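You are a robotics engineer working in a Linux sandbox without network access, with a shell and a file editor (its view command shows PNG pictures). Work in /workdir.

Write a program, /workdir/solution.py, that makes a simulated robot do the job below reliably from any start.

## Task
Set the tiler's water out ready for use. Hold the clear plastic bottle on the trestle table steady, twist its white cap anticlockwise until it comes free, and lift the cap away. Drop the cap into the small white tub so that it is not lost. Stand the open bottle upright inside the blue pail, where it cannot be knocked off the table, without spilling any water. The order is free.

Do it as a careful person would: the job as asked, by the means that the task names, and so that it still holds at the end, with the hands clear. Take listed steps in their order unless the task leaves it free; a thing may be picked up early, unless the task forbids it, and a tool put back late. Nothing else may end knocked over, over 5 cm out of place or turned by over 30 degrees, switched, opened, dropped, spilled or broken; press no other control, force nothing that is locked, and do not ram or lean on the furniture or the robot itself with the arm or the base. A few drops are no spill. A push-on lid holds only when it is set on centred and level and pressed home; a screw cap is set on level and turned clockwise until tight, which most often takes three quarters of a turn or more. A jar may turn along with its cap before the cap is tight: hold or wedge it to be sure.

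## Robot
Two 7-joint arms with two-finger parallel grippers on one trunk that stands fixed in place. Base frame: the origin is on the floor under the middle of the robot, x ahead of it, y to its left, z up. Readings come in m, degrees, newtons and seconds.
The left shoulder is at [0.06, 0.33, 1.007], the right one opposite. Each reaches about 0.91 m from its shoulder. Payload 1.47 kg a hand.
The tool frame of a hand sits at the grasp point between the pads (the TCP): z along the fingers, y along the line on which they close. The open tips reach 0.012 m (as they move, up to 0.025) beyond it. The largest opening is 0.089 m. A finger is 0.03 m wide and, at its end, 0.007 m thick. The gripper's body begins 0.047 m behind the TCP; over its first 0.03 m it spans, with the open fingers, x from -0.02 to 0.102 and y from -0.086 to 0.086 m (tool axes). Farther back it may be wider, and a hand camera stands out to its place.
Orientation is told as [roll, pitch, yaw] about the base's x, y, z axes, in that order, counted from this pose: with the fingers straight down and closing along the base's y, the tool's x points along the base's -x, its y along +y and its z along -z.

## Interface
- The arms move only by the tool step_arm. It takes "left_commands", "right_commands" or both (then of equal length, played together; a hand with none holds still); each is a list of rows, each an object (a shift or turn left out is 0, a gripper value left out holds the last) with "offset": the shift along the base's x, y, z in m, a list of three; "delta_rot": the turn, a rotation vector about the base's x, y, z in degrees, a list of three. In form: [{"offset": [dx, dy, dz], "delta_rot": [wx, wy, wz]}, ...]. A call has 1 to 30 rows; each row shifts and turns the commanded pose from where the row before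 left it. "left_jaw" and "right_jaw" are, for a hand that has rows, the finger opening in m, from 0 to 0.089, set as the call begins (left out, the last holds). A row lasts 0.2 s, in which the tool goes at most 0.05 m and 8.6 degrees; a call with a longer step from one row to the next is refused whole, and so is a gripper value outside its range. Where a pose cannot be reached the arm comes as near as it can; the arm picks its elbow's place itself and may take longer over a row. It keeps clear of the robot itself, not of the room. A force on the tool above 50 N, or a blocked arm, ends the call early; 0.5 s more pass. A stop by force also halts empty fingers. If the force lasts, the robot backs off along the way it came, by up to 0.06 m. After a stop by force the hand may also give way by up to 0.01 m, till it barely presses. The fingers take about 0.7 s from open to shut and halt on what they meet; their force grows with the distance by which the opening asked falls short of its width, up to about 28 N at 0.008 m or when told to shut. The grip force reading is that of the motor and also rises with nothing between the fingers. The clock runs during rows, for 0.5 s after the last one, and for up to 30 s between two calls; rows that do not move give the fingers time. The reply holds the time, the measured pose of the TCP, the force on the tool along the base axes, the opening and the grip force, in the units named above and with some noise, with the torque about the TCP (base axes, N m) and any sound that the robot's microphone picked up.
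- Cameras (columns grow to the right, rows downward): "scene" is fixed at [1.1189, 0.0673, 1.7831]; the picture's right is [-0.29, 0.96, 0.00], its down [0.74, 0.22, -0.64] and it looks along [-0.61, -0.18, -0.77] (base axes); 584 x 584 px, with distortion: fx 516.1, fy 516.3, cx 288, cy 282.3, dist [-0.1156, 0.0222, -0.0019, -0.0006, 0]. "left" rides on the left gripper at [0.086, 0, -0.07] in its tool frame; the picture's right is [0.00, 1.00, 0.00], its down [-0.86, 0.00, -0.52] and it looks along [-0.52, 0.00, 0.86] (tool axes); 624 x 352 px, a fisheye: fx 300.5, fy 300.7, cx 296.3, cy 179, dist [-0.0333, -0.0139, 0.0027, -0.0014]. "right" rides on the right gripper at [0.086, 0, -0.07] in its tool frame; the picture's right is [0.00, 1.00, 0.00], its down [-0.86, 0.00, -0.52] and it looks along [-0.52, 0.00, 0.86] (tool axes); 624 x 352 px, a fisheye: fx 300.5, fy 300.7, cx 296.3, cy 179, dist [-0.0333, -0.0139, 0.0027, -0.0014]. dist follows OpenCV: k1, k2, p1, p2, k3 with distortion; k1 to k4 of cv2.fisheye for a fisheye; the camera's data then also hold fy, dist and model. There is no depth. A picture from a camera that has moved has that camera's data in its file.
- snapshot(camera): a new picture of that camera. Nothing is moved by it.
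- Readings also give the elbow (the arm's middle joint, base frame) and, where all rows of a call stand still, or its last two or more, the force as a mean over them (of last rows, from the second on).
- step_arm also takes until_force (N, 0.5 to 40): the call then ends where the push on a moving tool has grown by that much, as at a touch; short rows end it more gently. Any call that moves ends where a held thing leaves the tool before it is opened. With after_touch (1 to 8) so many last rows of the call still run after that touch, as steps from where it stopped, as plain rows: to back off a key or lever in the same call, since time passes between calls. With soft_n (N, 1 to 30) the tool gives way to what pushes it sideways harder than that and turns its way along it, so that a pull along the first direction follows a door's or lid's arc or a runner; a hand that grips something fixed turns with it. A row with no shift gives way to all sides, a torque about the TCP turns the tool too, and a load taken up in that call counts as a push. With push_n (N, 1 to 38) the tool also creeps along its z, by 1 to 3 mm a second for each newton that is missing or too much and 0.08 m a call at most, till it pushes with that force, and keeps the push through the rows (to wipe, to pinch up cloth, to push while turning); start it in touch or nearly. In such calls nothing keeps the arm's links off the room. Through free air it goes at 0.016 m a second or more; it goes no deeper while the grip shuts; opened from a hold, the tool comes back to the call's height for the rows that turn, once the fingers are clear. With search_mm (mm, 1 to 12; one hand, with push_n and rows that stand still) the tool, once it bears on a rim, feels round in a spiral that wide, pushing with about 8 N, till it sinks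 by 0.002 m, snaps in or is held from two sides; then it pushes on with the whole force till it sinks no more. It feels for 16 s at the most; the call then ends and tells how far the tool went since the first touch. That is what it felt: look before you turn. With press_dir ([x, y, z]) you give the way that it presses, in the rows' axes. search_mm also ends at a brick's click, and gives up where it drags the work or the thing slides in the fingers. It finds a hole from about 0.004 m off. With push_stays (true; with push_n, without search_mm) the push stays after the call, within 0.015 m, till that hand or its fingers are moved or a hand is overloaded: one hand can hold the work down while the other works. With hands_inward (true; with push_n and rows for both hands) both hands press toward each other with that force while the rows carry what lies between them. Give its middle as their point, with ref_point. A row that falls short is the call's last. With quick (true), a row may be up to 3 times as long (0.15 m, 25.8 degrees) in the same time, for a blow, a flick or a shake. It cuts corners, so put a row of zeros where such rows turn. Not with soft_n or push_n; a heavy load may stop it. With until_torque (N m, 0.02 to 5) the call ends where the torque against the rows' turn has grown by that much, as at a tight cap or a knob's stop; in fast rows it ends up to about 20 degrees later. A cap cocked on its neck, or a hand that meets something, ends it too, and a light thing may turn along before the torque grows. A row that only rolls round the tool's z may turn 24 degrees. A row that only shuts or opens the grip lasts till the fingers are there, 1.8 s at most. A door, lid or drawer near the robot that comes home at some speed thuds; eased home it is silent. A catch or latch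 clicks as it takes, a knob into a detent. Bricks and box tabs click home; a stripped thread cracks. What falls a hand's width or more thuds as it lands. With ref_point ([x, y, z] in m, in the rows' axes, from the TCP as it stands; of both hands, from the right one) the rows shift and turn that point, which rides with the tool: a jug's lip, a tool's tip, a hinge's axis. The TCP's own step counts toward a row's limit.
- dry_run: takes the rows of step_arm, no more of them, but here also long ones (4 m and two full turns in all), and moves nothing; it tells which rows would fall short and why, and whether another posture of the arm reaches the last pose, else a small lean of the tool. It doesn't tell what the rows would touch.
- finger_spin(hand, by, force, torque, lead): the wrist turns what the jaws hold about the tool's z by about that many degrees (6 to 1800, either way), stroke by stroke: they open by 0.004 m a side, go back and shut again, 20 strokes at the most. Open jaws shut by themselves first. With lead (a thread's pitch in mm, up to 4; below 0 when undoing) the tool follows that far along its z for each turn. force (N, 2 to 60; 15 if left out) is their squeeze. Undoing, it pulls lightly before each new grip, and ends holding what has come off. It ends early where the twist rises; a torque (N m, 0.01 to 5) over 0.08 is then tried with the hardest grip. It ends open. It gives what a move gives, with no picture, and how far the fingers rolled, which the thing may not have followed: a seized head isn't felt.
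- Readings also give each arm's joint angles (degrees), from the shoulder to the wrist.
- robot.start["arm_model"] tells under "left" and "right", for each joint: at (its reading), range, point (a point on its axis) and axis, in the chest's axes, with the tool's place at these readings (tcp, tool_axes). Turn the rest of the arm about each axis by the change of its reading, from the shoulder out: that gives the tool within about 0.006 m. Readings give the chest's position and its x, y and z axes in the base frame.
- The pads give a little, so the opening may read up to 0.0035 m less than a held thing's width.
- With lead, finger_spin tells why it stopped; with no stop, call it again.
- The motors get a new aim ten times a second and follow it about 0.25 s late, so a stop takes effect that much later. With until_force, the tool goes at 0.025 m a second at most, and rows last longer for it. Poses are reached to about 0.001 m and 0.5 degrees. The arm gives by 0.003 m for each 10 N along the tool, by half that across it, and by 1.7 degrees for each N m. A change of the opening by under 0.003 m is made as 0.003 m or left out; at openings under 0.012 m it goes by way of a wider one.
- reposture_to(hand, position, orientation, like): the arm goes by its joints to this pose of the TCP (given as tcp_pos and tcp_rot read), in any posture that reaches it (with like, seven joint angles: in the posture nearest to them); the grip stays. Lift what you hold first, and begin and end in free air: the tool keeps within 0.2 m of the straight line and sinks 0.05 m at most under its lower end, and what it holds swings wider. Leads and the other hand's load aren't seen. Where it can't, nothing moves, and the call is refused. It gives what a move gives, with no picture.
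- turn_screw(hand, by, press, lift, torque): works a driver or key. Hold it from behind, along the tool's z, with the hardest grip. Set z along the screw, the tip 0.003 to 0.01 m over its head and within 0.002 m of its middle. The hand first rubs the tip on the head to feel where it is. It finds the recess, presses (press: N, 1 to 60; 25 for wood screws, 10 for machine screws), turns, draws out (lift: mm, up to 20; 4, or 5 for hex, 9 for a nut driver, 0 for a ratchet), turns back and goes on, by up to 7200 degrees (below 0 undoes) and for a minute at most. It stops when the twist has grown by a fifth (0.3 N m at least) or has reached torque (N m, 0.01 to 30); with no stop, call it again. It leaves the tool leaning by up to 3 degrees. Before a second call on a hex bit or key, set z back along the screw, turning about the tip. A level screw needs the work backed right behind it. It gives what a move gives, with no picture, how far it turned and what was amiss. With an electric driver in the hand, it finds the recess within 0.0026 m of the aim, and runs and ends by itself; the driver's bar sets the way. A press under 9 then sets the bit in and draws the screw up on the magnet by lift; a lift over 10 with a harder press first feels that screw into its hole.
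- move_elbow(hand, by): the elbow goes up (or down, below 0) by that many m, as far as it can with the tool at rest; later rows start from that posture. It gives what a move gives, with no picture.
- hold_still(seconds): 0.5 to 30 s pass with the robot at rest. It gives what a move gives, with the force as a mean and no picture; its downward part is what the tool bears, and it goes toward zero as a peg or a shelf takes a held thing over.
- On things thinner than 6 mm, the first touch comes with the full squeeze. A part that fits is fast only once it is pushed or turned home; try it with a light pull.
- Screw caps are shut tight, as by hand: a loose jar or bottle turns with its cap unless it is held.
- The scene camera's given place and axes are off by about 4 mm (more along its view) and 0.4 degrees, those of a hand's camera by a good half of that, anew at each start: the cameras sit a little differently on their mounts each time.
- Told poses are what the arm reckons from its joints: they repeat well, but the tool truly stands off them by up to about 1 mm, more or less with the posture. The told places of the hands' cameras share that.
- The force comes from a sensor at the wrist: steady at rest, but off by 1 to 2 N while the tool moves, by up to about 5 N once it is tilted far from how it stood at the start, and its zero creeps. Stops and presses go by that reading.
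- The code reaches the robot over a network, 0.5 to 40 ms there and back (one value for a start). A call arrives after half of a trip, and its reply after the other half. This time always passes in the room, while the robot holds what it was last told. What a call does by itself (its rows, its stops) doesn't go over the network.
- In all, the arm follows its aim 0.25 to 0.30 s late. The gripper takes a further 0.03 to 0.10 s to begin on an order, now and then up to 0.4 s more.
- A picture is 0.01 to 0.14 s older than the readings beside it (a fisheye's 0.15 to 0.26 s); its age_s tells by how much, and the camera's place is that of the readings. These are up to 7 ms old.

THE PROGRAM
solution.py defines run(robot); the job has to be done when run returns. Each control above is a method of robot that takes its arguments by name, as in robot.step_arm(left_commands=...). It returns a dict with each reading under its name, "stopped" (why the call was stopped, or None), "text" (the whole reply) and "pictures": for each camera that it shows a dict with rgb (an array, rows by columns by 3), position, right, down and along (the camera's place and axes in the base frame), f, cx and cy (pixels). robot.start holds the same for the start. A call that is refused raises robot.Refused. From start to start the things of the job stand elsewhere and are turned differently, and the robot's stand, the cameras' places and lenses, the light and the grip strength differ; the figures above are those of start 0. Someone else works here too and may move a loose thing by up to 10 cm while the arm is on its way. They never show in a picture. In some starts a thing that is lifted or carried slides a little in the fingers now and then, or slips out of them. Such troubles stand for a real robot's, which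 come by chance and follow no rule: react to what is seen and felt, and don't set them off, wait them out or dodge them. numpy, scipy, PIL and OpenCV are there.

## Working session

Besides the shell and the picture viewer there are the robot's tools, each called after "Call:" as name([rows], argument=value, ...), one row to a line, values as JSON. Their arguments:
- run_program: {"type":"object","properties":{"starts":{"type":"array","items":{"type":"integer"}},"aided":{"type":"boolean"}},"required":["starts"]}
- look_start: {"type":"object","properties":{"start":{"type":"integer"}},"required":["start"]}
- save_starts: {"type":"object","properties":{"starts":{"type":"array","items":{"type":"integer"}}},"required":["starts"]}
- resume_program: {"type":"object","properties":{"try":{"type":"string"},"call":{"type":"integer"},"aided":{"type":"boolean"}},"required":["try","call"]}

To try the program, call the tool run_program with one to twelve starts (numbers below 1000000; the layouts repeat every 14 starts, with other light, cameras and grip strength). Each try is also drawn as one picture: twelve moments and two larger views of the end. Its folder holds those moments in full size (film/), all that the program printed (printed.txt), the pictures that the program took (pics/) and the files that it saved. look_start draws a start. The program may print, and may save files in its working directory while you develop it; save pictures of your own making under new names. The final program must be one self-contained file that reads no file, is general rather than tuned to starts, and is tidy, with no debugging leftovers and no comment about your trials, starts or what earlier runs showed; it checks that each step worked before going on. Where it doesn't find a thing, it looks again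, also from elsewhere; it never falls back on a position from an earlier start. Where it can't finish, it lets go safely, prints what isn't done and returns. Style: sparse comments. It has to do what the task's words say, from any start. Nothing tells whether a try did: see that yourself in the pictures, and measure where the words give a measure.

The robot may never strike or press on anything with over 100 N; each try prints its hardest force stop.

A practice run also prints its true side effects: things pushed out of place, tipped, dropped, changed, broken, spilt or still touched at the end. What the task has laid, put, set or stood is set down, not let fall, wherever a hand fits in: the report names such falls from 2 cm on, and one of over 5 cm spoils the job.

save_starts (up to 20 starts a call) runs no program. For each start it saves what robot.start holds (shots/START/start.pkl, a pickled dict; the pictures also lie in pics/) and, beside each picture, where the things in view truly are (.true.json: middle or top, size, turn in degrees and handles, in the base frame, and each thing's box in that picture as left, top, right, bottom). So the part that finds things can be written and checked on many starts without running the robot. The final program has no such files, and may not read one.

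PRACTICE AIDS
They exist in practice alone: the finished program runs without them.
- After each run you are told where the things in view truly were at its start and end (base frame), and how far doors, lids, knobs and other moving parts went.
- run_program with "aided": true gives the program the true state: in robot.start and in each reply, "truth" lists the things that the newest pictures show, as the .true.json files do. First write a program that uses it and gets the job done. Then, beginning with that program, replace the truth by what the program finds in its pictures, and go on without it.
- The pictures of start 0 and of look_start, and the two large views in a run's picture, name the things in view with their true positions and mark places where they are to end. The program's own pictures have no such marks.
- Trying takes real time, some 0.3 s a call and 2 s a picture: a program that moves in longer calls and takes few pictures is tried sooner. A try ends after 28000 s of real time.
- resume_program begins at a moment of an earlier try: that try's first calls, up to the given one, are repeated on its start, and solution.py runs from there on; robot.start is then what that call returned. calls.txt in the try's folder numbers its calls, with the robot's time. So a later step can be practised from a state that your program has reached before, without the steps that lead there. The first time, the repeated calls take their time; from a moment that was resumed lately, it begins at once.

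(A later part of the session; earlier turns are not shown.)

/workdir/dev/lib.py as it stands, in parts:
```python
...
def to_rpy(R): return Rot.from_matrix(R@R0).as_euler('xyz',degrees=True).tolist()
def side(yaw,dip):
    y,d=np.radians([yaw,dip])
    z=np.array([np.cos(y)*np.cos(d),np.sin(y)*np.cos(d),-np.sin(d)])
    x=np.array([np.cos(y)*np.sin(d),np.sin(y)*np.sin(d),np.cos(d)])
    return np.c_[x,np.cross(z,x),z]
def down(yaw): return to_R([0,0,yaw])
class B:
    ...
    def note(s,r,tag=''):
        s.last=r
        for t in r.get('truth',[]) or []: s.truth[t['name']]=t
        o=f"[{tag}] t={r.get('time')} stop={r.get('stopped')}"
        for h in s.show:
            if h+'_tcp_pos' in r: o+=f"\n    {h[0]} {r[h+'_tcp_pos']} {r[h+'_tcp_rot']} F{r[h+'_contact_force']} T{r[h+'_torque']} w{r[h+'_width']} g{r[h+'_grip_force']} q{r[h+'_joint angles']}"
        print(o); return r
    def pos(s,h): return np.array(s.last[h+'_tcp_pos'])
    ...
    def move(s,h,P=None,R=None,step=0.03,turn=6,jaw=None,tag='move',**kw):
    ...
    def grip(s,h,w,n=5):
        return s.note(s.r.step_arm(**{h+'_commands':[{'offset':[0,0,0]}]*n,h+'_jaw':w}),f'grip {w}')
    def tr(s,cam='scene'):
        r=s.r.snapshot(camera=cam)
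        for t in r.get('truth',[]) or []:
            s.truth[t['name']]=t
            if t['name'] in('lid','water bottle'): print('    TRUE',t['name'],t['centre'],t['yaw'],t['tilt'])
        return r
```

```bash
cd /workdir; grep -H -E '^shift|MOVED' runs/006_*/printed.txt | cut -c1-150; for s in 0 1 3 5; do echo == $s; grep -A3 -E '^\[(grip 0.07|spin)' runs/006_start$s/printed.txt | cut -c1-120 | grep -v -E '^\[(lift|--)'; done; sed -n '/grip 0.07/,/liftcap/p' runs/006_start3/printed.txt | cut -c1-125
```

```text
runs/006_start0/printed.txt:shift [-0.014 -0.004  0.   ]
runs/006_start1/printed.txt:shift [-0.025 -0.089  0.   ]
runs/006_start2/printed.txt:shift [ 0.016 -0.363  0.   ]
runs/006_start2/printed.txt:MOVED pail at carry [0.671 0.244 0.79 ] [0.68  0.364 0.79 ]
runs/006_start2/printed.txt:MOVED pail at carry [0.68  0.364 0.79 ] [0.69  0.483 0.79 ]
runs/006_start2/printed.txt:MOVED pail at carry [0.69  0.483 0.79 ] [0.699 0.602 0.79 ]
runs/006_start3/printed.txt:shift [-0.016 -0.006  0.   ]
runs/006_start4/printed.txt:shift [-0.037 -0.357  0.   ]
runs/006_start4/printed.txt:MOVED tub water bottle [0.648, -0.354, 0.882] [0.641, -0.36, 0.882]
runs/006_start5/printed.txt:shift [-0.045 -0.021  0.   ]
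== 0
[grip 0.07] t=13.6 stop=None
    l [0.6012, -0.0173, 0.9109] [1.0, 82.4, 148.0] F[-1.0, -0.1, 2.6] T[-0.1, -0.07, 0.02] w0.0785 g23.2 q[33.4, 43.0, -
shift [-0.014 -0.004  0.   ]
--
[spin] t=58.7 stop=it has come off its thread and is still held
    r [0.5937, -0.0259, 1.0584] [0.6, 0.0, -5.2] F[0.0, 0.0, 0.1] T[0.0, 0.0, 0.01] w0.0324 g27.8 q[32.7, 30.2, -5.1, 61
    l [0.5866, -0.0216, 0.9105] [-0.7, 82.1, 146.1] F[-0.1, 0.0, -6.0] T[0.05, 0.06, 0.02] w0.0763 g17.8 q[34.6, 42.0, -
-440.0 3
== 1
[grip 0.07] t=14.3 stop=None
    l [0.6123, 0.0613, 0.9117] [0.3, 82.0, 154.0] F[-2.3, 0.1, 3.3] T[0.01, 0.08, 0.0] w0.0764 g21.0 q[30.7, 40.4, -5.7,
shift [-0.025 -0.089  0.   ]
--
[spin] t=63.4 stop=it has come off its thread and is still held
    r [0.5934, -0.03, 1.0587] [0.1, -0.1, 4.8] F[0.0, 0.1, -0.1] T[-0.02, 0.01, 0.0] w0.0324 g27.8 q[22.0, 30.3, 11.8, 6
    l [0.5871, -0.0275, 0.911] [-0.3, 82.0, 153.5] F[-0.4, 0.0, -4.6] T[0.06, 0.04, 0.01] w0.0764 g17.1 q[40.5, 42.4, -0
-450.0 4
== 3
[grip 0.07] t=14.4 stop=None
    l [0.6153, -0.0412, 0.911] [-0.5, 82.4, 145.8] F[-0.8, 0.9, 2.4] T[-0.03, -0.04, -0.18] w0.0788 g24.3 q[33.5, 45.2, 
shift [-0.016 -0.006  0.   ]
--
[spin] t=61.8 stop=it has come off its thread and is still held
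    r [0.6047, -0.0503, 1.0567] [0.4, -0.2, -7.1] F[0.2, -0.1, -0.3] T[0.02, 0.04, -0.01] w0.0324 g28.2 q[34.0, 29.8, -1
    l [0.5978, -0.0467, 0.9107] [-0.5, 82.3, 145.9] F[-0.4, 0.6, -4.6] T[0.08, 0.1, -0.13] w0.0748 g17.1 q[35.1, 44.1, 1
-440.0 3
== 5
[grip 0.07] t=14.2 stop=None
    l [0.6427, -0.0204, 0.9111] [-0.3, 82.2, 148.7] F[0.9, 1.5, 0.2] T[-0.21, -0.34, -0.28] w0.076 g25.4 q[29.4, 46.2, 2
shift [-0.045 -0.021  0.   ]
--
[spin] t=59.9 stop=it has come off its thread and is still held
    r [0.6038, -0.0445, 1.0582] [-0.2, 0.4, -7.4] F[0.0, -0.2, 0.0] T[0.03, 0.01, 0.0] w0.0324 g27.7 q[33.7, 31.7, -10.0
    l [0.5976, -0.0415, 0.9109] [-0.2, 82.0, 148.5] F[1.5, 1.2, -7.0] T[-0.2, -0.25, -0.29] w0.0751 g16.5 q[33.9, 43.7, 
-440.0 3
[grip 0.07] t=14.4 stop=None
    l [0.6153, -0.0412, 0.911] [-0.5, 82.4, 145.8] F[-0.8, 0.9, 2.4] T[-0.03, -0.04, -0.18] w0.0788 g24.3 q[33.5, 45.2, 0.4, 
shift [-0.016 -0.006  0.   ]
[lift] t=15.6 stop=None
    l [0.6154, -0.0409, 0.9158] [-0.7, 81.9, 145.6] F[-0.4, 0.4, -7.0] T[0.06, 0.01, -0.09] w0.0788 g23.5 q[33.5, 43.9, 0.4, 
[shift] t=16.6 stop=None
    l [0.5989, -0.0471, 0.9173] [-0.6, 82.1, 145.7] F[-0.1, 0.3, -6.8] T[0.07, 0.03, -0.12] w0.0788 g23.7 q[35.1, 42.9, 1.1, 
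[touch] t=18.0 stop=stopped in row 4 (left hand): the force on the tool changed by as much as was asked; the commanded pose n
    l [0.5995, -0.0475, 0.9112] [-0.7, 82.2, 145.6] F[0.1, 0.3, -4.5] T[0.02, -0.05, -0.12] w0.0788 g23.9 q[35.0, 44.2, 1.1, 
[press] t=18.8 stop=None
    l [0.599, -0.0471, 0.911] [-0.7, 82.4, 145.7] F[0.2, 0.1, -2.7] T[-0.02, -0.08, -0.12] w0.0788 g24.3 q[35.0, 44.3, 1.1, 1
[press] t=19.6 stop=None
    l [0.5991, -0.0471, 0.9111] [-0.6, 82.4, 145.7] F[-0.4, 0.6, -0.3] T[0.02, -0.04, -0.12] w0.0788 g24.1 q[35.0, 44.3, 1.1,
[overcap] t=22.9 stop=None
    r [0.6057, -0.0499, 1.0928] [-0.1, 0.2, 1.9] F[0.0, 0.2, 0.1] T[-0.03, 0.01, 0.0] w0.0888 g0.0 q[48.8, 40.5, -47.4, 47.1,
    l [0.5989, -0.047, 0.9107] [-0.7, 82.4, 145.6] F[-1.0, 0.5, 2.9] T[0.01, -0.02, -0.11] w0.0788 g23.9 q[35.0, 44.3, 1.1, 1
[overcap] t=26.7 stop=None
    r [0.604, -0.0496, 1.093] [0.0, -0.3, -87.7] F[0.3, 0.0, -0.2] T[0.0, 0.05, -0.01] w0.0888 g0.1 q[52.9, 43.1, -58.0, 47.7
    l [0.5989, -0.047, 0.9107] [-0.7, 82.4, 145.6] F[-1.4, 0.6, 2.8] T[0.01, -0.02, -0.06] w0.0788 g24.4 q[35.0, 44.3, 1.1, 1
[oncap] t=28.5 stop=None
    r [0.6053, -0.0501, 1.0484] [0.0, -0.3, -87.7] F[0.0, -0.1, -0.5] T[0.01, 0.0, 0.0] w0.0548 g0.2 q[60.4, 42.4, -61.7, 61.
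    l [0.5988, -0.0469, 0.9107] [-0.8, 82.4, 145.6] F[-1.1, 0.9, 3.1] T[0.0, -0.04, -0.17] w0.0788 g23.8 q[35.0, 44.3, 1.1, 1
[spin] t=61.8 stop=it has come off its thread and is still held
    r [0.6047, -0.0503, 1.0567] [0.4, -0.2, -7.1] F[0.2, -0.1, -0.3] T[0.02, 0.04, -0.01] w0.0324 g28.2 q[34.0, 29.8, -10.9, 
    l [0.5978, -0.0467, 0.9107] [-0.5, 82.3, 145.9] F[-0.4, 0.6, -4.6] T[0.08, 0.1, -0.13] w0.0748 g17.1 q[35.1, 44.1, 1.2, 1
-440.0 3
[liftcap] t=63.3 stop=None
```

View /workdir/runs/006_start3/film.png

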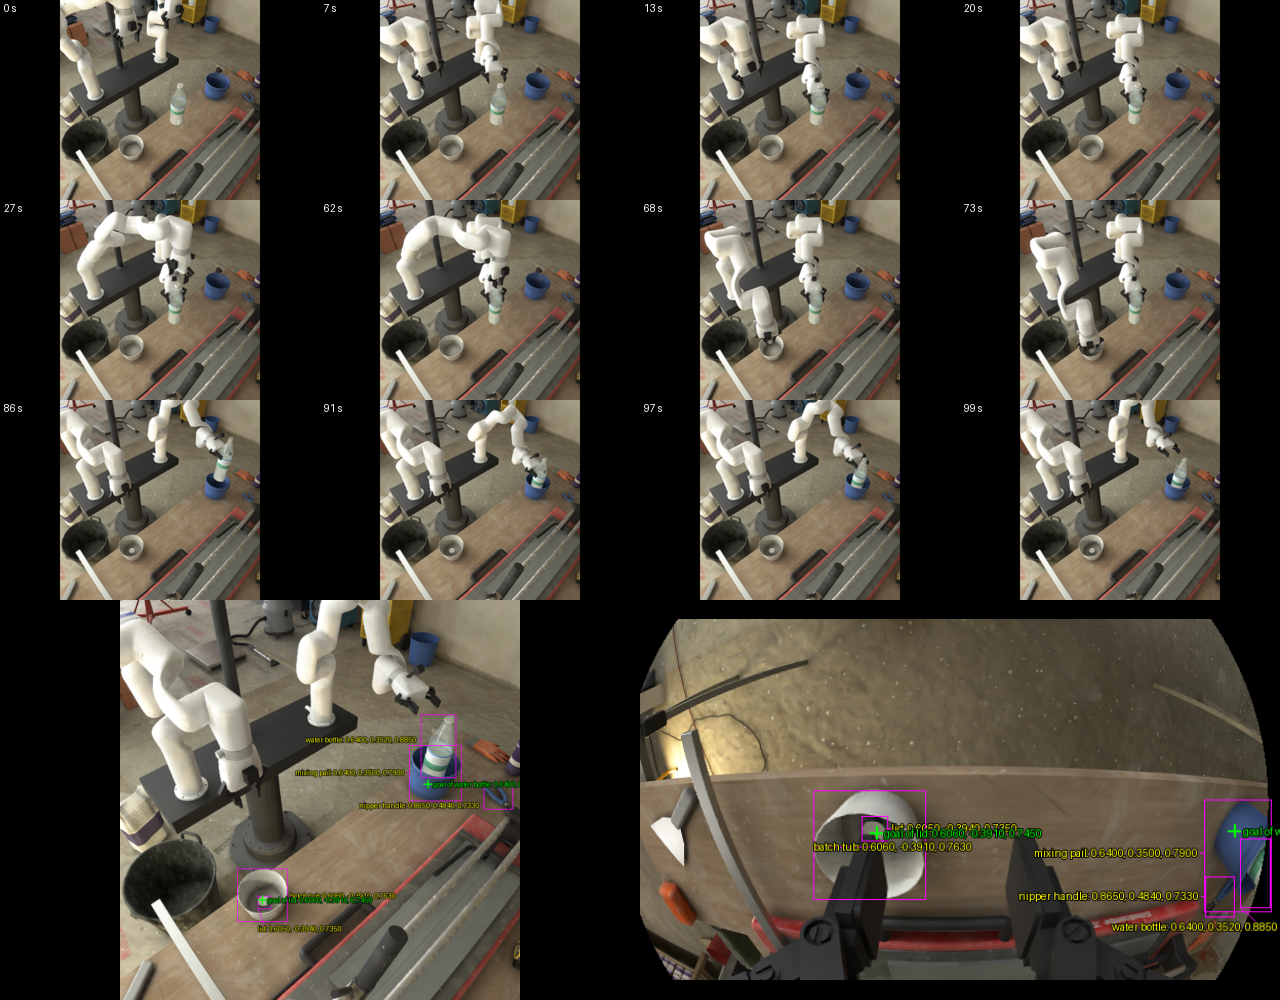

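```bash
cd /workdir; cat runs/006_start3/calls.txt | tr '\n' ';'; printf 'def run(robot):\n    print(robot.start["text"][:20])\n' > solution.py
```

```text
1 1.8 s step_arm;2 1.8 s snapshot;3 1.9 s snapshot;4 1.9 s snapshot;5 5.4 s reposture_to;6 5.5 s snapshot;7 7.2 s step_arm;8 7.2 s snapshot;9 9.0 s step_arm;10 9.0 s snapshot;11 12.8 s step_arm;12 14.4 s step_arm;13 14.4 s snapshot;14 14.4 s snapshot;15 15.6 s step_arm;16 16.6 s step_arm;17 18.0 s step_arm;18 18.8 s step_arm;19 19.6 s step_arm;20 19.6 s snapshot;21 22.9 s step_arm;22 23.0 s snapshot;23 26.7 s step_arm;24 26.8 s snapshot;25 28.5 s step_arm;26 28.6 s snapshot;27 61.8 s finger_spin;28 63.3 s step_arm;29 63.4 s snapshot;30 65.5 s step_arm;31 67.7 s step_arm;32 67.7 s snapshot;33 67.8 s snapshot;34 71.8 s step_arm;35 73.3 s step_arm;36 74.5 s step_arm;37 74.5 s snapshot;38 76.7 s step_arm;39 76.8 s snapshot;40 76.8 s snapshot;41 79.6 s step_arm;42 85.5 s step_arm;43 85.6 s snapshot;44 85.6 s snapshot;45 85.7 s snapshot;46 88.2 s step_arm;47 90.7 s step_arm;48 91.5 s step_arm;49 92.2 s step_arm;50 94.7 s step_arm;51 97.2 s step_arm;52 99.0 s step_arm;53 99.0 s snapshot;54 99.0 s snapshot;55 99.1 s snapshot;
```

Call:
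resume_program(try="runs/006_start3", call=26)

```text
start 3: the program ran to its end; ended at 29 s after 0 calls; force stops 0; side effects: bottle a is still touched; picture: runs/007_start3/film.png
truly, at the start (base frame, m): water bottle middle [0.619, -0.043, 0.881], turned 149.0 degrees; lid middle [0.619, -0.043, 1.035], turned 149.0 degrees; batch tub middle [0.606, -0.391, 0.763], turned 56.0 degrees; mixing pail middle [0.64, 0.35, 0.79], turned -24.0 degrees
truly, at the end (base frame, m): water bottle middle [0.604, -0.05, 0.882], turned 150.0 degrees; lid middle [0.605, -0.05, 1.035], turned 150.0 degrees; batch tub middle [0.606, -0.391, 0.763], turned 56.0 degrees; mixing pail middle [0.64, 0.35, 0.79], turned -24.0 degrees; breaker lever middle [0.953, 0.146, 0.81], turned to -0.0 degrees (shut 0.0, open 9.0); marked tile middle [0.99, -0.107, 0.775], turned -90.0 degrees; tile cutter middle [0.956, -0.19, 0.808], turned -90.0 degrees
truly, parts that move: breaker lever turns from 0 (shut) to 9 (open) degrees: -0 at the start, -0 to -0 on the way, -0 at the end
taken
```

Call:
resume_program(try="runs/006_start3", call=28)

```text
start 3: the program ran to its end; ended at 63 s after 0 calls; force stops 0; side effects: bottle a broken; bottle a is still touched; bottle a/cap is still touched; picture: runs/008_start3/film.png
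truly, at the start (base frame, m): water bottle middle [0.619, -0.043, 0.881], turned 149.0 degrees; lid middle [0.619, -0.043, 1.035], turned 149.0 degrees; batch tub middle [0.606, -0.391, 0.763], turned 56.0 degrees; mixing pail middle [0.64, 0.35, 0.79], turned -24.0 degrees
truly, at the end (base frame, m): water bottle middle [0.604, -0.05, 0.882], turned 150.0 degrees; lid middle [0.605, -0.05, 1.069], turned -130.0 degrees; batch tub middle [0.606, -0.391, 0.763], turned 56.0 degrees; mixing pail middle [0.64, 0.35, 0.79], turned -24.0 degrees; breaker lever middle [0.953, 0.146, 0.81], turned to -0.0 degrees (shut 0.0, open 9.0); marked tile middle [0.99, -0.107, 0.775], turned -90.0 degrees; tile cutter middle [0.956, -0.19, 0.808], turned -90.0 degrees
truly, parts that move: breaker lever turns from 0 (shut) to 9 (open) degrees: -0 at the start, -0 to -0 on the way, -0 at the end
time: 63.3
left_tcp_
```

```bash
cd /workdir; cat > dev/e6.py <<'E'
def run(robot):
    b=B(robot); b.note(robot.hold_still(seconds=0.5))
    b.grip('left',0.079,4); b.tr()
    r=b.note(robot.finger_spin(hand='right',by=-900,force=25,torque=1.0,lead=-3),'spin'); print(r['fingers rolled'],r['strokes']); b.tr()
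    b.move('right',b.pos('right')+[0,0,0.025],step=0.005,until_force=8,tag='liftcap')
    b.move('right',b.pos('right')+[0,-0.25,0.0])
    b.show=['left']
    b.move('left',b.pos('left')+[0,0,0.05],step=0.015); b.tr()
    b.move('left',b.pos('left')+[0,0.05,0.0],step=0.02); b.tr()
    b.note(robot.hold_still(seconds=10)); b.tr()
    for w in [0.082,0.085]:
        b.grip('left',w,10); b.tr()
E
cat dev/lib.py dev/e6.py > solution.py
```

```text
(no output)
```

Call:
resume_program(try="runs/006_start3", call=26, aided=true)

```text
start 3: the program ran to its end; ended at 87 s after 17 calls; force stops 0; side effects: bottle a/cap is still touched; picture: runs/009_start3/film.png
truly, at the start (base frame, m): water bottle middle [0.619, -0.043, 0.881], turned 149.0 degrees; lid middle [0.619, -0.043, 1.035], turned 149.0 degrees; batch tub middle [0.606, -0.391, 0.763], turned 56.0 degrees; mixing pail middle [0.64, 0.35, 0.79], turned -24.0 degrees
truly, at the end (base frame, m): water bottle middle [0.606, -0.001, 0.881], turned 148.0 degrees; lid middle [0.604, -0.3, 1.07], turned -130.0 degrees; batch tub middle [0.606, -0.391, 0.763], turned 56.0 degrees; mixing pail middle [0.64, 0.35, 0.79], turned -24.0 degrees; breaker lever middle [0.953, 0.146, 0.81], turned to -0.0 degrees (shut 0.0, open 9.0); scoring lever middle [0.99, -0.454, 1.068], turned to -0.0 degrees (shut 0.0, open 45.0); marked tile middle [0.99, -0.107, 0.775], turned -90.0 degrees
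truly, parts that move: breaker lever turns from 0 (shut) to 9 (open) degrees: -0 at the start, -0 to -0 on the way, -0 at the end; scoring lever turns from 0 (shut) to 45 (open) degrees: -0 at the start, -0 to -0 on the way, -0 at the end
2] 150.0 0
    TRUE lid [0.604, -0.05, 1.035] 150.0 0
[spin] t=65.1 stop=it has come off its thread and is still held
    l [0.5977, -0.0466, 0.9111] [0.2, 82.9, 146.5] F[-0.3, 0.3, 0.0] T[0.02, 0.0, -0.05] w0.0816 g10.9 q[35.0, 44.6, 1.2, 121.2, 2.4, -68.7, -1.4]
    r [0.604, -0.0509, 1.0583] [0.1, -0.2, -7.3] F[0.3, 0.1, -0.2] T[-0.01, 0.05, -0.01] w0.0324 g28.1 q[34.2, 30.0, -11.1, 61.7, 5.5, 88.6, -148.4]
-440.0 3
    TRUE water bottle [0.604, -0.05, 0.882] 150.0 0
    TRUE lid [0.604, -0.05, 1.045] -130.0 1
[liftcap] t=66.7 stop=None
    l [0.5977, -0.0466, 0.9111] [0.2, 82.9, 146.5] F[-0.2, 0.3, -0.1] T[0.0, -0.05, -0.1] w0.0812 g11.1 q[35.0, 44.6, 1.2, 121.2, 2.4, -68.7, -1.4]
    r [0.6039, -0.0511, 1.0828] [0.0, -0.1, -7.3] F[0.2, 0.2, -0.7] T[-0.03, 0.03, -0.01] w0.0324 g27.5 q[33.3, 31.9, -10.7, 54.6, 5.6, 93.8, -148.2]
[move] t=69.0 stop=None
    l [0.5978, -0.0466, 0.9111] [0.2, 82.9, 146.5] F[-0.3, 0.5, -0.1] T[0.08, -0.03, -0.07] w0.0812 g10.9 q[35.0, 44.6, 1.2, 121.2, 2.4, -68.7, -1.4]
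    r [0.604, -0.3013, 1.0835] [0.1, -0.2, -7.3] F[0.4, -0.1, -0.2] T[0.01, 0.07, 0.0] w0.0324 g27.7 q[16.0, 14.2, -15.8, 80.7, 3.9, 85.5, -172.3]
[move] t=70.4 stop=None
    l [0.5977, -0.0464, 0.9604] [0.0, 82.7, 146.4] F[0.2, 0.7, -6.9] T[0.07, 0.06, -0.18] w0.0812 g11.1 q[34.8, 35.9, 1.5, 124.6, 2.7, -63.3, -1.8]
    TRUE water bottle [0.604, -0.049, 0.931] 150.0 0
    TRUE lid [0.604, -0.3, 1.07] -130.0 1
[move] t=71.6 stop=None
    l [0.5975, 0.0028, 0.9609] [0.1, 82.9, 146.3] F[0.1, -0.3, -6.8] T[0.05, 0.05, -0.08] w0.0812 g10.6 q[29.5, 33.3, -0.2, 130.4, -4.7, -66.6, 1.4]
    TRUE water bottle [0.604, 0.0, 0.931] 150.0 0
    TRUE lid [0.604, -0.3, 1.07] -130.0 1
[] t=82.2 stop=None
    l [0.598, 0.0032, 0.9604] [0.1, 82.8, 146.4] F[0.1, 0.1, -6.9] T[0.07, 0.03, -0.09] w0.0812 g10.9 q[29.5, 33.4, -0.2, 130.3, -4.6, -66.6, 1.4]
    TRUE water bottle [0.604, 0.0, 0.931] 150.0 0
    TRUE lid [0.604, -0.3, 1.07] -130.0 1
[grip 0.082] t=84.8 stop=None
    l [0.5978, 0.0037, 0.9608] [0.1, 83.0, 146.4] F[-0.2, 0.3, -0.1] T[0.08, 0.03, -0.1] w0.082 g0.1 q[29.5, 33.4, -0.2, 130.4, -4.7, -66.8, 1.4]
    TRUE water bottle [0.606, -0.001, 0.881] 148.0 0
    TRUE lid [0.604, -0.3, 1.07] -130.0 1
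[grip 0.085] t=87.4 stop=None
    l [0.5978, 0.0036, 0.9608] [0.1, 83.0, 146.4] F[-0.2, 0.2, -0.1] T[0.08, 0.03, -0.09] w0.0848 g0.0 q[29.5, 33.4, -0.2, 130.4, -4.7, -66.8, 1.4]
    TRUE water bottle [0.606, -0.001, 0.881] 148.0 0
    TRUE lid [0.604, -0.3, 1.07] -130.0 1
```

```bash
cd /workdir; d=$(ls -d runs/* | tail -1); echo $d; cut -c1-115 $d/printed.txt | head -20
```

```text
runs/009_start3
[start] t=28.6 stop=None
    l [0.5989, -0.047, 0.9108] [-0.8, 82.4, 145.6] F[-1.3, 1.0, 3.0] T[0.01, -0.04, -0.12] w0.0788 g24.6 q[35.0, 44
    r [0.6052, -0.05, 1.0483] [0.0, -0.3, -87.7] F[-0.1, 0.2, -0.4] T[-0.02, -0.01, 0.0] w0.0548 g0.0 q[60.5, 42.4,
[] t=29.6 stop=None
    l [0.599, -0.0471, 0.9108] [-0.7, 82.4, 145.6] F[-1.2, 1.0, 3.1] T[0.0, -0.04, -0.15] w0.0788 g24.0 q[35.0, 44.
    r [0.6053, -0.0501, 1.0485] [0.0, -0.3, -87.7] F[0.2, 0.1, -0.3] T[-0.02, 0.03, 0.0] w0.0548 g0.0 q[60.5, 42.4,
[grip 0.079] t=32.3 stop=None
    l [0.5976, -0.0465, 0.9113] [-1.1, 82.8, 145.2] F[-1.4, 0.9, 2.6] T[0.09, 0.04, -0.14] w0.0816 g12.2 q[35.0, 44
    r [0.6053, -0.0501, 1.0485] [0.0, -0.3, -87.7] F[0.1, 0.2, -0.1] T[-0.04, 0.02, 0.0] w0.0548 g0.1 q[60.5, 42.4,
    TRUE water bottle [0.604, -0.05, 0.882] 150.0 0
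    TRUE lid [0.604, -0.05, 1.035] 150.0 0
[spin] t=65.1 stop=it has come off its thread and is still held
    l [0.5977, -0.0466, 0.9111] [0.2, 82.9, 146.5] F[-0.3, 0.3, 0.0] T[0.02, 0.0, -0.05] w0.0816 g10.9 q[35.0, 44.6
    r [0.604, -0.0509, 1.0583] [0.1, -0.2, -7.3] F[0.3, 0.1, -0.2] T[-0.01, 0.05, -0.01] w0.0324 g28.1 q[34.2, 30.0
-440.0 3
    TRUE water bottle [0.604, -0.05, 0.882] 150.0 0
    TRUE lid [0.604, -0.05, 1.045] -130.0 1
[liftcap] t=66.7 stop=None
    l [0.5977, -0.0466, 0.9111] [0.2, 82.9, 146.5] F[-0.2, 0.3, -0.1] T[0.0, -0.05, -0.1] w0.0812 g11.1 q[35.0, 44.
    r [0.6039, -0.0511, 1.0828] [0.0, -0.1, -7.3] F[0.2, 0.2, -0.7] T[-0.03, 0.03, -0.01] w0.0324 g27.5 q[33.3, 31.
```

```bash
cd /workdir; cat > dev/e7.py <<'E'
def T(b,n): return np.array(b.truth[n]['centre'])
def st(b,tag):
    r=b.last; ex={k:v for k,v in r.items() if not k.startswith(('left','right','chest')) and k not in('text','truth','pictures','time') and v}
    P(tag,'w',r['left_width'],'g',r['left_grip_force'],'Fz',r['left_contact_force'][2],'z',r['left_tcp_pos'][2],ex)
import builtins
def P(*a): builtins.print(*a)
def print(*a): pass
def run(robot):
    b=B(robot)
    c=T(b,'lid')
    b.move('right',[0.42,-0.33,1.12],down(0),step=0.04)
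    yaw=np.degrees(np.arctan2(c[1]-0.33,c[0]-0.06)); u=np.array([np.cos(np.radians(yaw)),np.sin(np.radians(yaw)),0])
    Q=c-0.14*u; Q[2]=1.11
    b.note(robot.reposture_to(hand='left',position=Q.tolist(),orientation=to_rpy(side(yaw,20)),like=[-yaw,-15,0,150,0,-30,0]),'rep')
    Q=c-0.09*u; Q[2]=1.0
    b.move('left',Q,side(yaw,8)); b.tr('left')
    c=T(b,'lid'); Q=c-0.003*u; Q[2]=0.985
    b.move('left',Q,side(yaw,8),step=0.015)
    Q[2]=0.91
    b.move('left',Q,side(yaw,8),step=0.005,until_force=8); st(b,'down')
    b.grip('left',0.080,4); st(b,'grip80'); b.tr()
    c=T(b,'lid'); ry=np.degrees(np.arctan2(c[1]+0.33,c[0]-0.06))
    b.move('right',c+[0,0,0.04],down(ry-90),step=0.035,turn=8)
    b.move('right',c+[0,0,0.0135],step=0.008,jaw=0.055)
    r=b.note(robot.finger_spin(hand='right',by=-900,force=25,torque=1.0,lead=-3),'spin'); st(b,'spin'); b.tr(); P('yaw',b.truth['water bottle']['yaw'],robot.start['truth'][0]['yaw'])
    b.move('right',b.pos('right')+[0,0,0.02],step=0.005)
    b.move('right',b.pos('right')+[0,-0.2,0])
    for w in [0.085,0.083,0.082,0.081]:
        b.grip('left',0.089,2); b.move('left',Q); st(b,'open')
        b.grip('left',w,3); st(b,f'grip{w}')
        b.move('left',Q+[0,0,0.006],step=0.003); st(b,'   lifted')
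        b.move('left',Q,step=0.003)
    b.grip('left',0.089,2)
    for w in [0.079,0.076,0.073,0.070,0.066,0.06]:
        b.grip('left',w,5); st(b,f'squeeze{w}')
    b.grip('left',0.089,2)
    b.grip('left',0.081,5); st(b,f'again 81')
E
cat dev/lib.py dev/e7.py > solution.py
```

```text
(no output)
```

Call:
run_program(starts=[0,3,8,9,11,13], aided=true)

```text
start 0: the program ran to its end; ended at 90 s after 43 calls; force stops 0; side effects: bottle a broken; bottle a is still touched; bottle a/cap is still touched; picture: runs/010_start0/film.png
truly, at the start (base frame, m): water bottle middle [0.605, -0.02, 0.881], turned -153.0 degrees; lid middle [0.605, -0.02, 1.035], turned -153.0 degrees; batch tub middle [0.609, -0.457, 0.763], turned 143.0 degrees; mixing pail middle [0.599, 0.252, 0.79], turned -90.0 degrees
truly, at the end (base frame, m): water bottle middle [0.607, -0.023, 0.882], turned -152.0 degrees; lid middle [0.606, -0.221, 1.065], turned -93.0 degrees; batch tub middle [0.609, -0.457, 0.763], turned 143.0 degrees; mixing pail middle [0.599, 0.252, 0.79], turned -90.0 degrees; breaker lever middle [0.953, 0.046, 0.81], turned to -0.0 degrees (shut 0.0, open 9.0)
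truly, parts that move: breaker lever turns from 0 (shut) to 9 (open) degrees: -0 at the start, -0 to -0 on the way, -0 at the end
down w 0.0888 g 0.0 Fz 0.1 z 0.9093 {}
grip80 w 0.0828 g 7.0 Fz 0.7 z 0.9098 {}
spin w 0.0828 g 7.2 Fz 0.1 z 0.9096 {'stopped': 'it has come off its thread and is still held', 'fingers rolled': -420.0, 'strokes': 3}
yaw -153.0 -153.0
open w 0.0883 g 0.1 Fz 0.1 z 0.9095 {}
grip0.085 w 0.0857 g 2.8 Fz 0.1 z 0.91 {}
   lifted w 0.0852 g 2.7 Fz -3.8 z 0.9153 {}
open w 0.0888 g 0.1 Fz 0.0 z 0.9057 {}
grip0.083 w 0.0845 g 4.0 Fz 0.9 z 0.906 {}
   lifted w 0.0845 g 4.0 Fz -6.6 z 0.9151 {}
open w 0.0888 g 0.0 Fz 0.1 z 0.9099 {}
grip0.082 w 0.084 g 4.5 Fz 0.7 z 0.9101 {}
   lifted w 0.0835 g 4.8 Fz -6.7 z 0.9142 {}
open w 0.0888 g 0.5 Fz 0.1 z 0.9104 {}
grip0.081 w 0.0833 g 6.3 Fz 1.9 z 0.911 {}
   lifted w 0.0828 g 5.6 Fz -6.7 z 0.9122 {}
squeeze0.079 w 0.0816 g 9.6 Fz 2.6 z 0.9125 {}
squeeze0.076 w 0.0804 g 13.3 Fz 3.1 z 0.9126 {}
squeeze0.073 w 0.078 g 17.4 Fz 3.3 z 0.9125 {}
squeeze0.07 w 0.0763 g 17.4 Fz 2.9 z 0.9127 {}
squeeze0.066 w 0.0727 g 23.6 Fz 3.6 z 0.9129 {'heard': 'crack'}
squeeze0.06 w 0.0727 g 23.0 Fz 3.6 z 0.9129 {}
again 81 w 0.0811 g 0.8 Fz 0.2 z 0.9128 {}

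start 3: the program ran to its end; ended at 94 s after 43 calls; force stops 0; side effects: bottle a is still touched; bottle a/cap is still touched; picture: runs/010_start3/film.png
truly, at the start (base frame, m): water bottle middle [0.619, -0.043, 0.881], turned 149.0 degrees; lid middle [0.619, -0.043, 1.035], turned 149.0 degrees; batch tub middle [0.606, -0.391, 0.763], turned 56.0 degrees; mixing pail middle [0.64, 0.35, 0.79], turned -24.0 degrees
truly, at the end (base frame, m): water bottle middle [0.623, -0.046, 0.881], turned 151.0 degrees; lid middle [0.62, -0.243, 1.064], turned -151.0 degrees; batch tub middle [0.606, -0.391, 0.763], turned 56.0 degrees; mixing pail middle [0.64, 0.35, 0.79], turned -24.0 degrees; breaker lever middle [0.953, 0.146, 0.81], turned to -0.0 degrees (shut 0.0, open 9.0); marked tile middle [0.99, -0.107, 0.775], turned -90.0 degrees; scoring lever middle [0.99, -0.454, 1.068], turned to -0.0 degrees (shut 0.0, open 45.0); tile cutter middle [0.956, -0.19, 0.808], turned -90.0 degrees
truly, parts that move: breaker lever turns from 0 (shut) to 9 (open) degrees: -0 at the start, -0 to -0 on the way, -0 at the end; scoring lever turns from 0 (shut) to 45 (open) degrees: -0 at the start, -0 to -0 on the way, -0 at the end
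down w 0.0888 g 0.1 Fz 0.9 z 0.9096 {}
grip80 w 0.082 g 10.3 Fz 0.5 z 0.9097 {}
spin w 0.0816 g 9.6 Fz 0.1 z 0.9094 {'stopped': 'it has come off its thread and is still held', 'fingers rolled': -420.0, 'strokes': 3}
yaw 150.0 149.0
open w 0.0888 g 0.1 Fz -0.2 z 0.9108 {}
grip0.085 w 0.0848 g 3.0 Fz 0.1 z 0.9108 {}
   lifted w 0.0848 g 2.9 Fz -3.1 z 0.9149 {'stopped': 'stopped in row 2 (left hand): the held thing left the tool; the commanded pose is now the measured one', 'stopped in row 2 (left hand)': 'the held thing left the tool; the commanded pose is now the measured one'}
open w 0.0888 g 0.2 Fz 0.0 z 0.9048 {}
grip0.083 w 0.0844 g 6.6 Fz -0.3 z 0.9052 {'stopped': 'stopped in row 3 (left hand): the held thing left the tool; the commanded pose is now the measured one', 'stopped in row 3 (left hand)': 'the held thing left the tool; the commanded pose is now the measured one'}
   lifted w 0.0836 g 5.5 Fz -6.8 z 0.9148 {}
open w 0.0888 g 0.1 Fz -0.6 z 0.9092 {}
grip0.082 w 0.0832 g 6.5 Fz 0.0 z 0.9096 {}
   lifted w 0.0832 g 6.2 Fz -7.0 z 0.9134 {}
open w 0.0888 g 0.1 Fz -0.6 z 0.9103 {}
grip0.081 w 0.0828 g 8.0 Fz 2.3 z 0.9108 {}
   lifted w 0.0824 g 7.6 Fz -6.8 z 0.9112 {}
squeeze0.079 w 0.0812 g 11.4 Fz 2.3 z 0.9135 {}
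squeeze0.076 w 0.0792 g 16.1 Fz 2.7 z 0.9137 {}
squeeze0.073 w 0.0776 g 17.9 Fz 3.1 z 0.9137 {}
squeeze0.07 w 0.076 g 23.4 Fz 3.5 z 0.9138 {}
squeeze0.066 w 0.076 g 22.7 Fz 3.4 z 0.9139 {}
squeeze0.06 w 0.076 g 23.1 Fz 3.4 z 0.9139 {}
again 81 w 0.0816 g 2.7 Fz 0.8 z 0.9139 {}

start 8: the program ran to its end; ended at 90 s after 43 calls; force stops 0; side effects: bottle a/cap is still touched; picture: runs/010_start8/film.png
truly, at the start (base frame, m): water bottle middle [0.598, -0.16, 0.881], turned -61.0 degrees; lid middle [0.598, -0.16, 1.035], turned -61.0 degrees; batch tub middle [0.639, -0.361, 0.763], turned -106.0 degrees; mixing pail middle [0.638, 0.183, 0.79], turned 54.0 degrees
truly, at the end (base frame, m): water bottle middle [0.605, -0.162, 0.881], turned -57.0 degrees; lid middle [0.601, -0.358, 1.069], turned -7.0 degrees; batch tub middle [0.639, -0.361, 0.763], turned -106.0 degrees; mixing pail middle [0.638, 0.183, 0.79], turned 54.0 degrees; marked tile middle [0.99, -0.157, 0.775], turned -90.0 degrees; scoring lever middle [0.99, -0.504, 1.068], turned to -0.0 degrees (shut 0.0, open 45.0); tile cutter middle [0.956, -0.24, 0.808], turned -90.0 degrees; breaker lever middle [0.953, 0.096, 0.81], turned to -0.0 degrees (shut 0.0, open 9.0)
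truly, parts that move: breaker lever turns from 0 (shut) to 9 (open) degrees: -0 at the start, -0 to -0 on the way, -0 at the end; scoring lever turns from 0 (shut) to 45 (open) degrees: -0 at the start, -0 to -0 on the way, -0 at the end
down w 0.0888 g 0.1 Fz 1.6 z 0.9103 {}
grip80 w 0.0816 g 5.9 Fz 0.7 z 0.9105 {}
spin w 0.0811 g 5.3 Fz 0.5 z 0.91 {'stopped': 'it has come off its thread and is still held', 'fingers rolled': -420.0, 'strokes': 3}
yaw -56.0 -61.0
open w 0.0888 g 0.1 Fz 0.4 z 0.9099 {}
grip0.085 w 0.0848 g 0.0 Fz 0.4 z 0.9099 {}
   lifted w 0.0852 g 0.6 Fz -0.1 z 0.9156 {}
open w 0.0888 g 0.1 Fz 0.5 z 0.9111 {}
grip0.083 w 0.0835 g 1.2 Fz 1.0 z 0.9107 {}
   lifted w 0.0835 g 1.5 Fz -2.6 z 0.9154 {}
open w 0.0883 g 0.1 Fz 0.6 z 0.9097 {}
grip0.082 w 0.0828 g 3.4 Fz 1.1 z 0.9101 {}
   lifted w 0.0823 g 3.0 Fz -4.6 z 0.9144 {}
open w 0.0888 g 1.2 Fz 1.7 z 0.9106 {}
grip0.081 w 0.0823 g 3.6 Fz 1.5 z 0.9108 {}
   lifted w 0.082 g 3.6 Fz -4.8 z 0.9117 {}
squeeze0.079 w 0.0808 g 7.2 Fz 2.4 z 0.914 {}
squeeze0.076 w 0.0788 g 12.2 Fz 3.0 z 0.9141 {}
squeeze0.073 w 0.0772 g 18.3 Fz 3.3 z 0.9142 {}
squeeze0.07 w 0.0751 g 18.2 Fz 3.9 z 0.9143 {}
squeeze0.066 w 0.072 g 23.6 Fz 3.4 z 0.9145 {}
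squeeze0.06 w 0.072 g 23.5 Fz 3.4 z 0.9145 {}
again 81 w 0.0808 g 0.1 Fz 0.0 z 0.9136 {}

start 9: the program ran to its end; ended at 89 s after 43 calls; force stops 0; side effects: bottle a is still touched; bottle a/cap is still touched; picture: runs/010_start9/film.png
truly, at the start (base frame, m): water bottle middle [0.574, -0.076, 0.881], turned 166.0 degrees; lid middle [0.574, -0.076, 1.035], turned 166.0 degrees; batch tub middle [0.605, -0.39, 0.763], turned -76.0 degrees; mixing pail middle [0.602, 0.122, 0.79], turned 72.0 degrees
truly, at the end (base frame, m): water bottle middle [0.579, -0.078, 0.882], turned 164.0 degrees; lid middle [0.574, -0.277, 1.064], turned -134.0 degrees; batch tub middle [0.605, -0.39, 0.763], turned -76.0 degrees; mixing pail middle [0.602, 0.122, 0.79], turned 72.0 degrees; marked tile middle [0.94, -0.107, 0.775], turned -90.0 degrees; scoring lever middle [0.94, -0.454, 1.068], turned to -0.0 degrees (shut 0.0, open 45.0); breaker lever middle [0.903, 0.146, 0.81], turned to -0.0 degrees (shut 0.0, open 9.0); tile cutter middle [0.906, -0.19, 0.808], turned -90.0 degrees
truly, parts that move: breaker lever turns from 0 (shut) to 9 (open) degrees: -0 at the start, -0 to -0 on the way, -0 at the end; scoring lever turns from 0 (shut) to 45 (open) degrees: -0 at the start, -0 to -0 on the way, -0 at the end
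down w 0.0889 g 0.0 Fz -0.2 z 0.9107 {}
grip80 w 0.0823 g 6.5 Fz 1.1 z 0.911 {}
spin w 0.0819 g 6.1 Fz -0.6 z 0.9109 {'stopped': 'it has come off its thread and is still held', 'fingers rolled': -420.0, 'strokes': 3}
yaw 166.0 166.0
open w 0.0889 g 0.1 Fz -0.6 z 0.9097 {}
grip0.085 w 0.0858 g 1.6 Fz -0.1 z 0.9099 {}
   lifted w 0.0858 g 2.4 Fz -3.6 z 0.9155 {'stopped': 'stopped in row 3 (left hand): the held thing left the tool; the commanded pose is now the measured one', 'stopped in row 3 (left hand)': 'the held thing left the tool; the commanded pose is now the measured one'}
open w 0.0886 g 0.0 Fz -0.8 z 0.9102 {}
grip0.083 w 0.084 g 3.8 Fz 0.0 z 0.9104 {}
   lifted w 0.0836 g 3.6 Fz -6.5 z 0.9138 {}
open w 0.0889 g 0.0 Fz -0.4 z 0.9102 {}
grip0.082 w 0.0833 g 4.8 Fz 0.4 z 0.9101 {}
   lifted w 0.0833 g 4.0 Fz -6.9 z 0.9139 {}
open w 0.0889 g 0.0 Fz -0.5 z 0.91 {}
grip0.081 w 0.0829 g 5.3 Fz 0.9 z 0.9104 {}
   lifted w 0.0823 g 4.1 Fz -6.9 z 0.9127 {}
squeeze0.079 w 0.0812 g 7.2 Fz 0.9 z 0.9114 {}
squeeze0.076 w 0.0794 g 12.5 Fz 0.0 z 0.9116 {}
squeeze0.073 w 0.0784 g 15.4 Fz 1.9 z 0.9117 {}
squeeze0.07 w 0.0763 g 17.1 Fz 2.7 z 0.9118 {}
squeeze0.066 w 0.0745 g 22.3 Fz 2.5 z 0.9118 {}
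squeeze0.06 w 0.0745 g 22.6 Fz 2.6 z 0.9118 {}
again 81 w 0.0819 g 2.3 Fz 0.5 z 0.9108 {}

start 11: the program ran to its end; ended at 76 s after 43 calls; force stops 0; side effects: bottle a is still touched; picture: runs/010_start11/film.png
truly, at the start (base frame, m): water bottle middle [0.597, -0.099, 0.881], turned 94.0 degrees; lid middle [0.597, -0.099, 1.035], turned 94.0 degrees; batch tub middle [0.655, -0.37, 0.763], turned -120.0 degrees; mixing pail middle [0.641, 0.128, 0.79], turned -120.0 degrees
truly, at the end (base frame, m): water bottle middle [0.602, -0.103, 0.881], turned 96.0 degrees; lid middle [0.602, -0.103, 1.035], turned 96.0 degrees; batch tub middle [0.655, -0.37, 0.763], turned -120.0 degrees; mixing pail middle [0.641, 0.128, 0.79], turned -120.0 degrees; breaker lever middle [0.953, 0.096, 0.81], turned to -0.0 degrees (shut 0.0, open 9.0); marked tile middle [0.99, -0.157, 0.775], turned -90.0 degrees; scoring lever middle [0.99, -0.504, 1.068], turned to -0.0 degrees (shut 0.0, open 45.0); tile cutter middle [0.956, -0.24, 0.808], turned -90.0 degrees
truly, parts that move: breaker lever turns from 0 (shut) to 9 (open) degrees: -0 at the start, -0 to -0 on the way, -0 at the end; scoring lever turns from 0 (shut) to 45 (open) degrees: -0 at the start, -0 to -0 on the way, -0 at the end
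down w 0.0888 g 0.0 Fz 0.7 z 0.9097 {}
grip80 w 0.0828 g 8.0 Fz 0.4 z 0.9086 {'stopped': 'stopped in row 4 (left hand): the held thing left the tool; the commanded pose is now the measured one', 'stopped in row 4 (left hand)': 'the held thing left the tool; the commanded pose is now the measured one'}
spin w 0.0812 g 6.1 Fz 0.3 z 0.9078 {'stopped': 'the grip shut on nothing', 'fingers rolled': -1.0, 'strokes': 1}
yaw 96.0 94.0
open w 0.0888 g 0.0 Fz 0.6 z 0.91 {}
grip0.085 w 0.0848 g 0.1 Fz 0.6 z 0.91 {}
   lifted w 0.0848 g 0.0 Fz 0.3 z 0.9155 {}
open w 0.0888 g 0.1 Fz 0.2 z 0.9101 {}
grip0.083 w 0.0836 g 2.0 Fz 0.2 z 0.9102 {'stopped': 'stopped in row 3 (left hand): the held thing left the tool; the commanded pose is now the measured one', 'stopped in row 3 (left hand)': 'the held thing left the tool; the commanded pose is now the measured one'}
   lifted w 0.0836 g 2.1 Fz -3.6 z 0.9151 {}
open w 0.0888 g 0.1 Fz 0.6 z 0.91 {}
grip0.082 w 0.0828 g 2.5 Fz 1.2 z 0.9103 {}
   lifted w 0.0824 g 2.8 Fz -1.8 z 0.9151 {'stopped': 'stopped in row 2 (left hand): the held thing left the tool; the commanded pose is now the measured one', 'stopped in row 2 (left hand)': 'the held thing left the tool; the commanded pose is now the measured one'}
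open w 0.0884 g 0.1 Fz 0.4 z 0.9106 {}
grip0.081 w 0.082 g 3.8 Fz 0.8 z 0.9107 {}
   lifted w 0.0816 g 3.0 Fz -4.1 z 0.9141 {}
squeeze0.079 w 0.0808 g 7.1 Fz 0.6 z 0.9117 {}
squeeze0.076 w 0.0784 g 12.4 Fz 0.8 z 0.9119 {}
squeeze0.073 w 0.0772 g 16.5 Fz 3.4 z 0.912 {}
squeeze0.07 w 0.076 g 23.7 Fz 3.3 z 0.912 {}
squeeze0.066 w 0.076 g 23.8 Fz 3.6 z 0.912 {}
squeeze0.06 w 0.076 g 23.9 Fz 3.7 z 0.912 {}
again 81 w 0.082 g 3.9 Fz 0.7 z 0.9113 {}

start 13: the program ran to its end; ended at 95 s after 43 calls; force stops 0; side effects: bottle a is still touched; bottle a/cap is still touched; picture: runs/010_start13/film.png
truly, at the start (base frame, m): water bottle middle [0.612, -0.102, 0.881], turned 89.0 degrees; lid middle [0.612, -0.102, 1.035], turned 89.0 degrees; batch tub middle [0.57, -0.356, 0.763], turned 51.0 degrees; mixing pail middle [0.568, 0.119, 0.79], turned 50.0 degrees
truly, at the end (base frame, m): water bottle middle [0.619, -0.107, 0.881], turned 96.0 degrees; lid middle [0.612, -0.303, 1.066], turned 147.0 degrees; batch tub middle [0.57, -0.356, 0.763], turned 51.0 degrees; mixing pail middle [0.568, 0.119, 0.79], turned 50.0 degrees; breaker lever middle [0.903, 0.046, 0.81], turned to -0.0 degrees (shut 0.0, open 9.0); marked tile middle [0.94, -0.207, 0.775], turned -90.0 degrees; tile cutter middle [0.906, -0.29, 0.808], turned -90.0 degrees; scoring lever middle [0.94, -0.554, 1.068], turned to -0.0 degrees (shut 0.0, open 45.0)
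truly, parts that move: breaker lever turns from 0 (shut) to 9 (open) degrees: -0 at the start, -0 to -0 on the way, -0 at the end; scoring lever turns from 0 (shut) to 45 (open) degrees: -0 at the start, -0 to -0 on the way, -0 at the end
down w 0.0888 g 0.0 Fz 1.9 z 0.9104 {}
grip80 w 0.0815 g 7.4 Fz 2.0 z 0.9105 {}
spin w 0.0815 g 4.6 Fz 1.8 z 0.9103 {'stopped': 'it has come off its thread and is still held', 'fingers rolled': -420.0, 'strokes': 3}
yaw 93.0 89.0
open w 0.0888 g 0.1 Fz 1.8 z 0.9104 {}
grip0.085 w 0.0851 g 0.4 Fz 1.7 z 0.9105 {}
   lifted w 0.0855 g 1.1 Fz -0.1 z 0.9145 {}
open w 0.0888 g 0.0 Fz 2.0 z 0.9109 {}
grip0.083 w 0.0835 g 1.9 Fz 2.1 z 0.9102 {}
   lifted w 0.0835 g 1.4 Fz 0.2 z 0.9162 {'stopped': 'stopped in row 2 (left hand): the held thing left the tool; the commanded pose is now the measured one', 'stopped in row 2 (left hand)': 'the held thing left the tool; the commanded pose is now the measured one'}
open w 0.0884 g 0.1 Fz 1.9 z 0.9063 {}
grip0.082 w 0.0828 g 3.3 Fz 2.3 z 0.9065 {}
   lifted w 0.0825 g 2.1 Fz -0.6 z 0.915 {'stopped': 'stopped in row 4 (left hand): the held thing left the tool; the commanded pose is now the measured one', 'stopped in row 4 (left hand)': 'the held thing left the tool; the commanded pose is now the measured one'}
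open w 0.0888 g 0.1 Fz 2.0 z 0.9049 {}
grip0.081 w 0.0818 g 3.3 Fz 3.0 z 0.9054 {}
   lifted w 0.0818 g 3.0 Fz -2.5 z 0.9155 {}
squeeze0.079 w 0.0809 g 6.4 Fz 4.3 z 0.9111 {}
squeeze0.076 w 0.0789 g 9.9 Fz 4.6 z 0.9113 {}
squeeze0.073 w 0.0772 g 14.5 Fz 5.2 z 0.9113 {}
squeeze0.07 w 0.0752 g 17.4 Fz 5.0 z 0.9113 {}
squeeze0.066 w 0.0716 g 23.1 Fz 5.6 z 0.9116 {}
squeeze0.06 w 0.0716 g 23.0 Fz 5.6 z 0.9116 {}
again 81 w 0.0809 g 0.5 Fz 2.0 z 0.9115 {}
```

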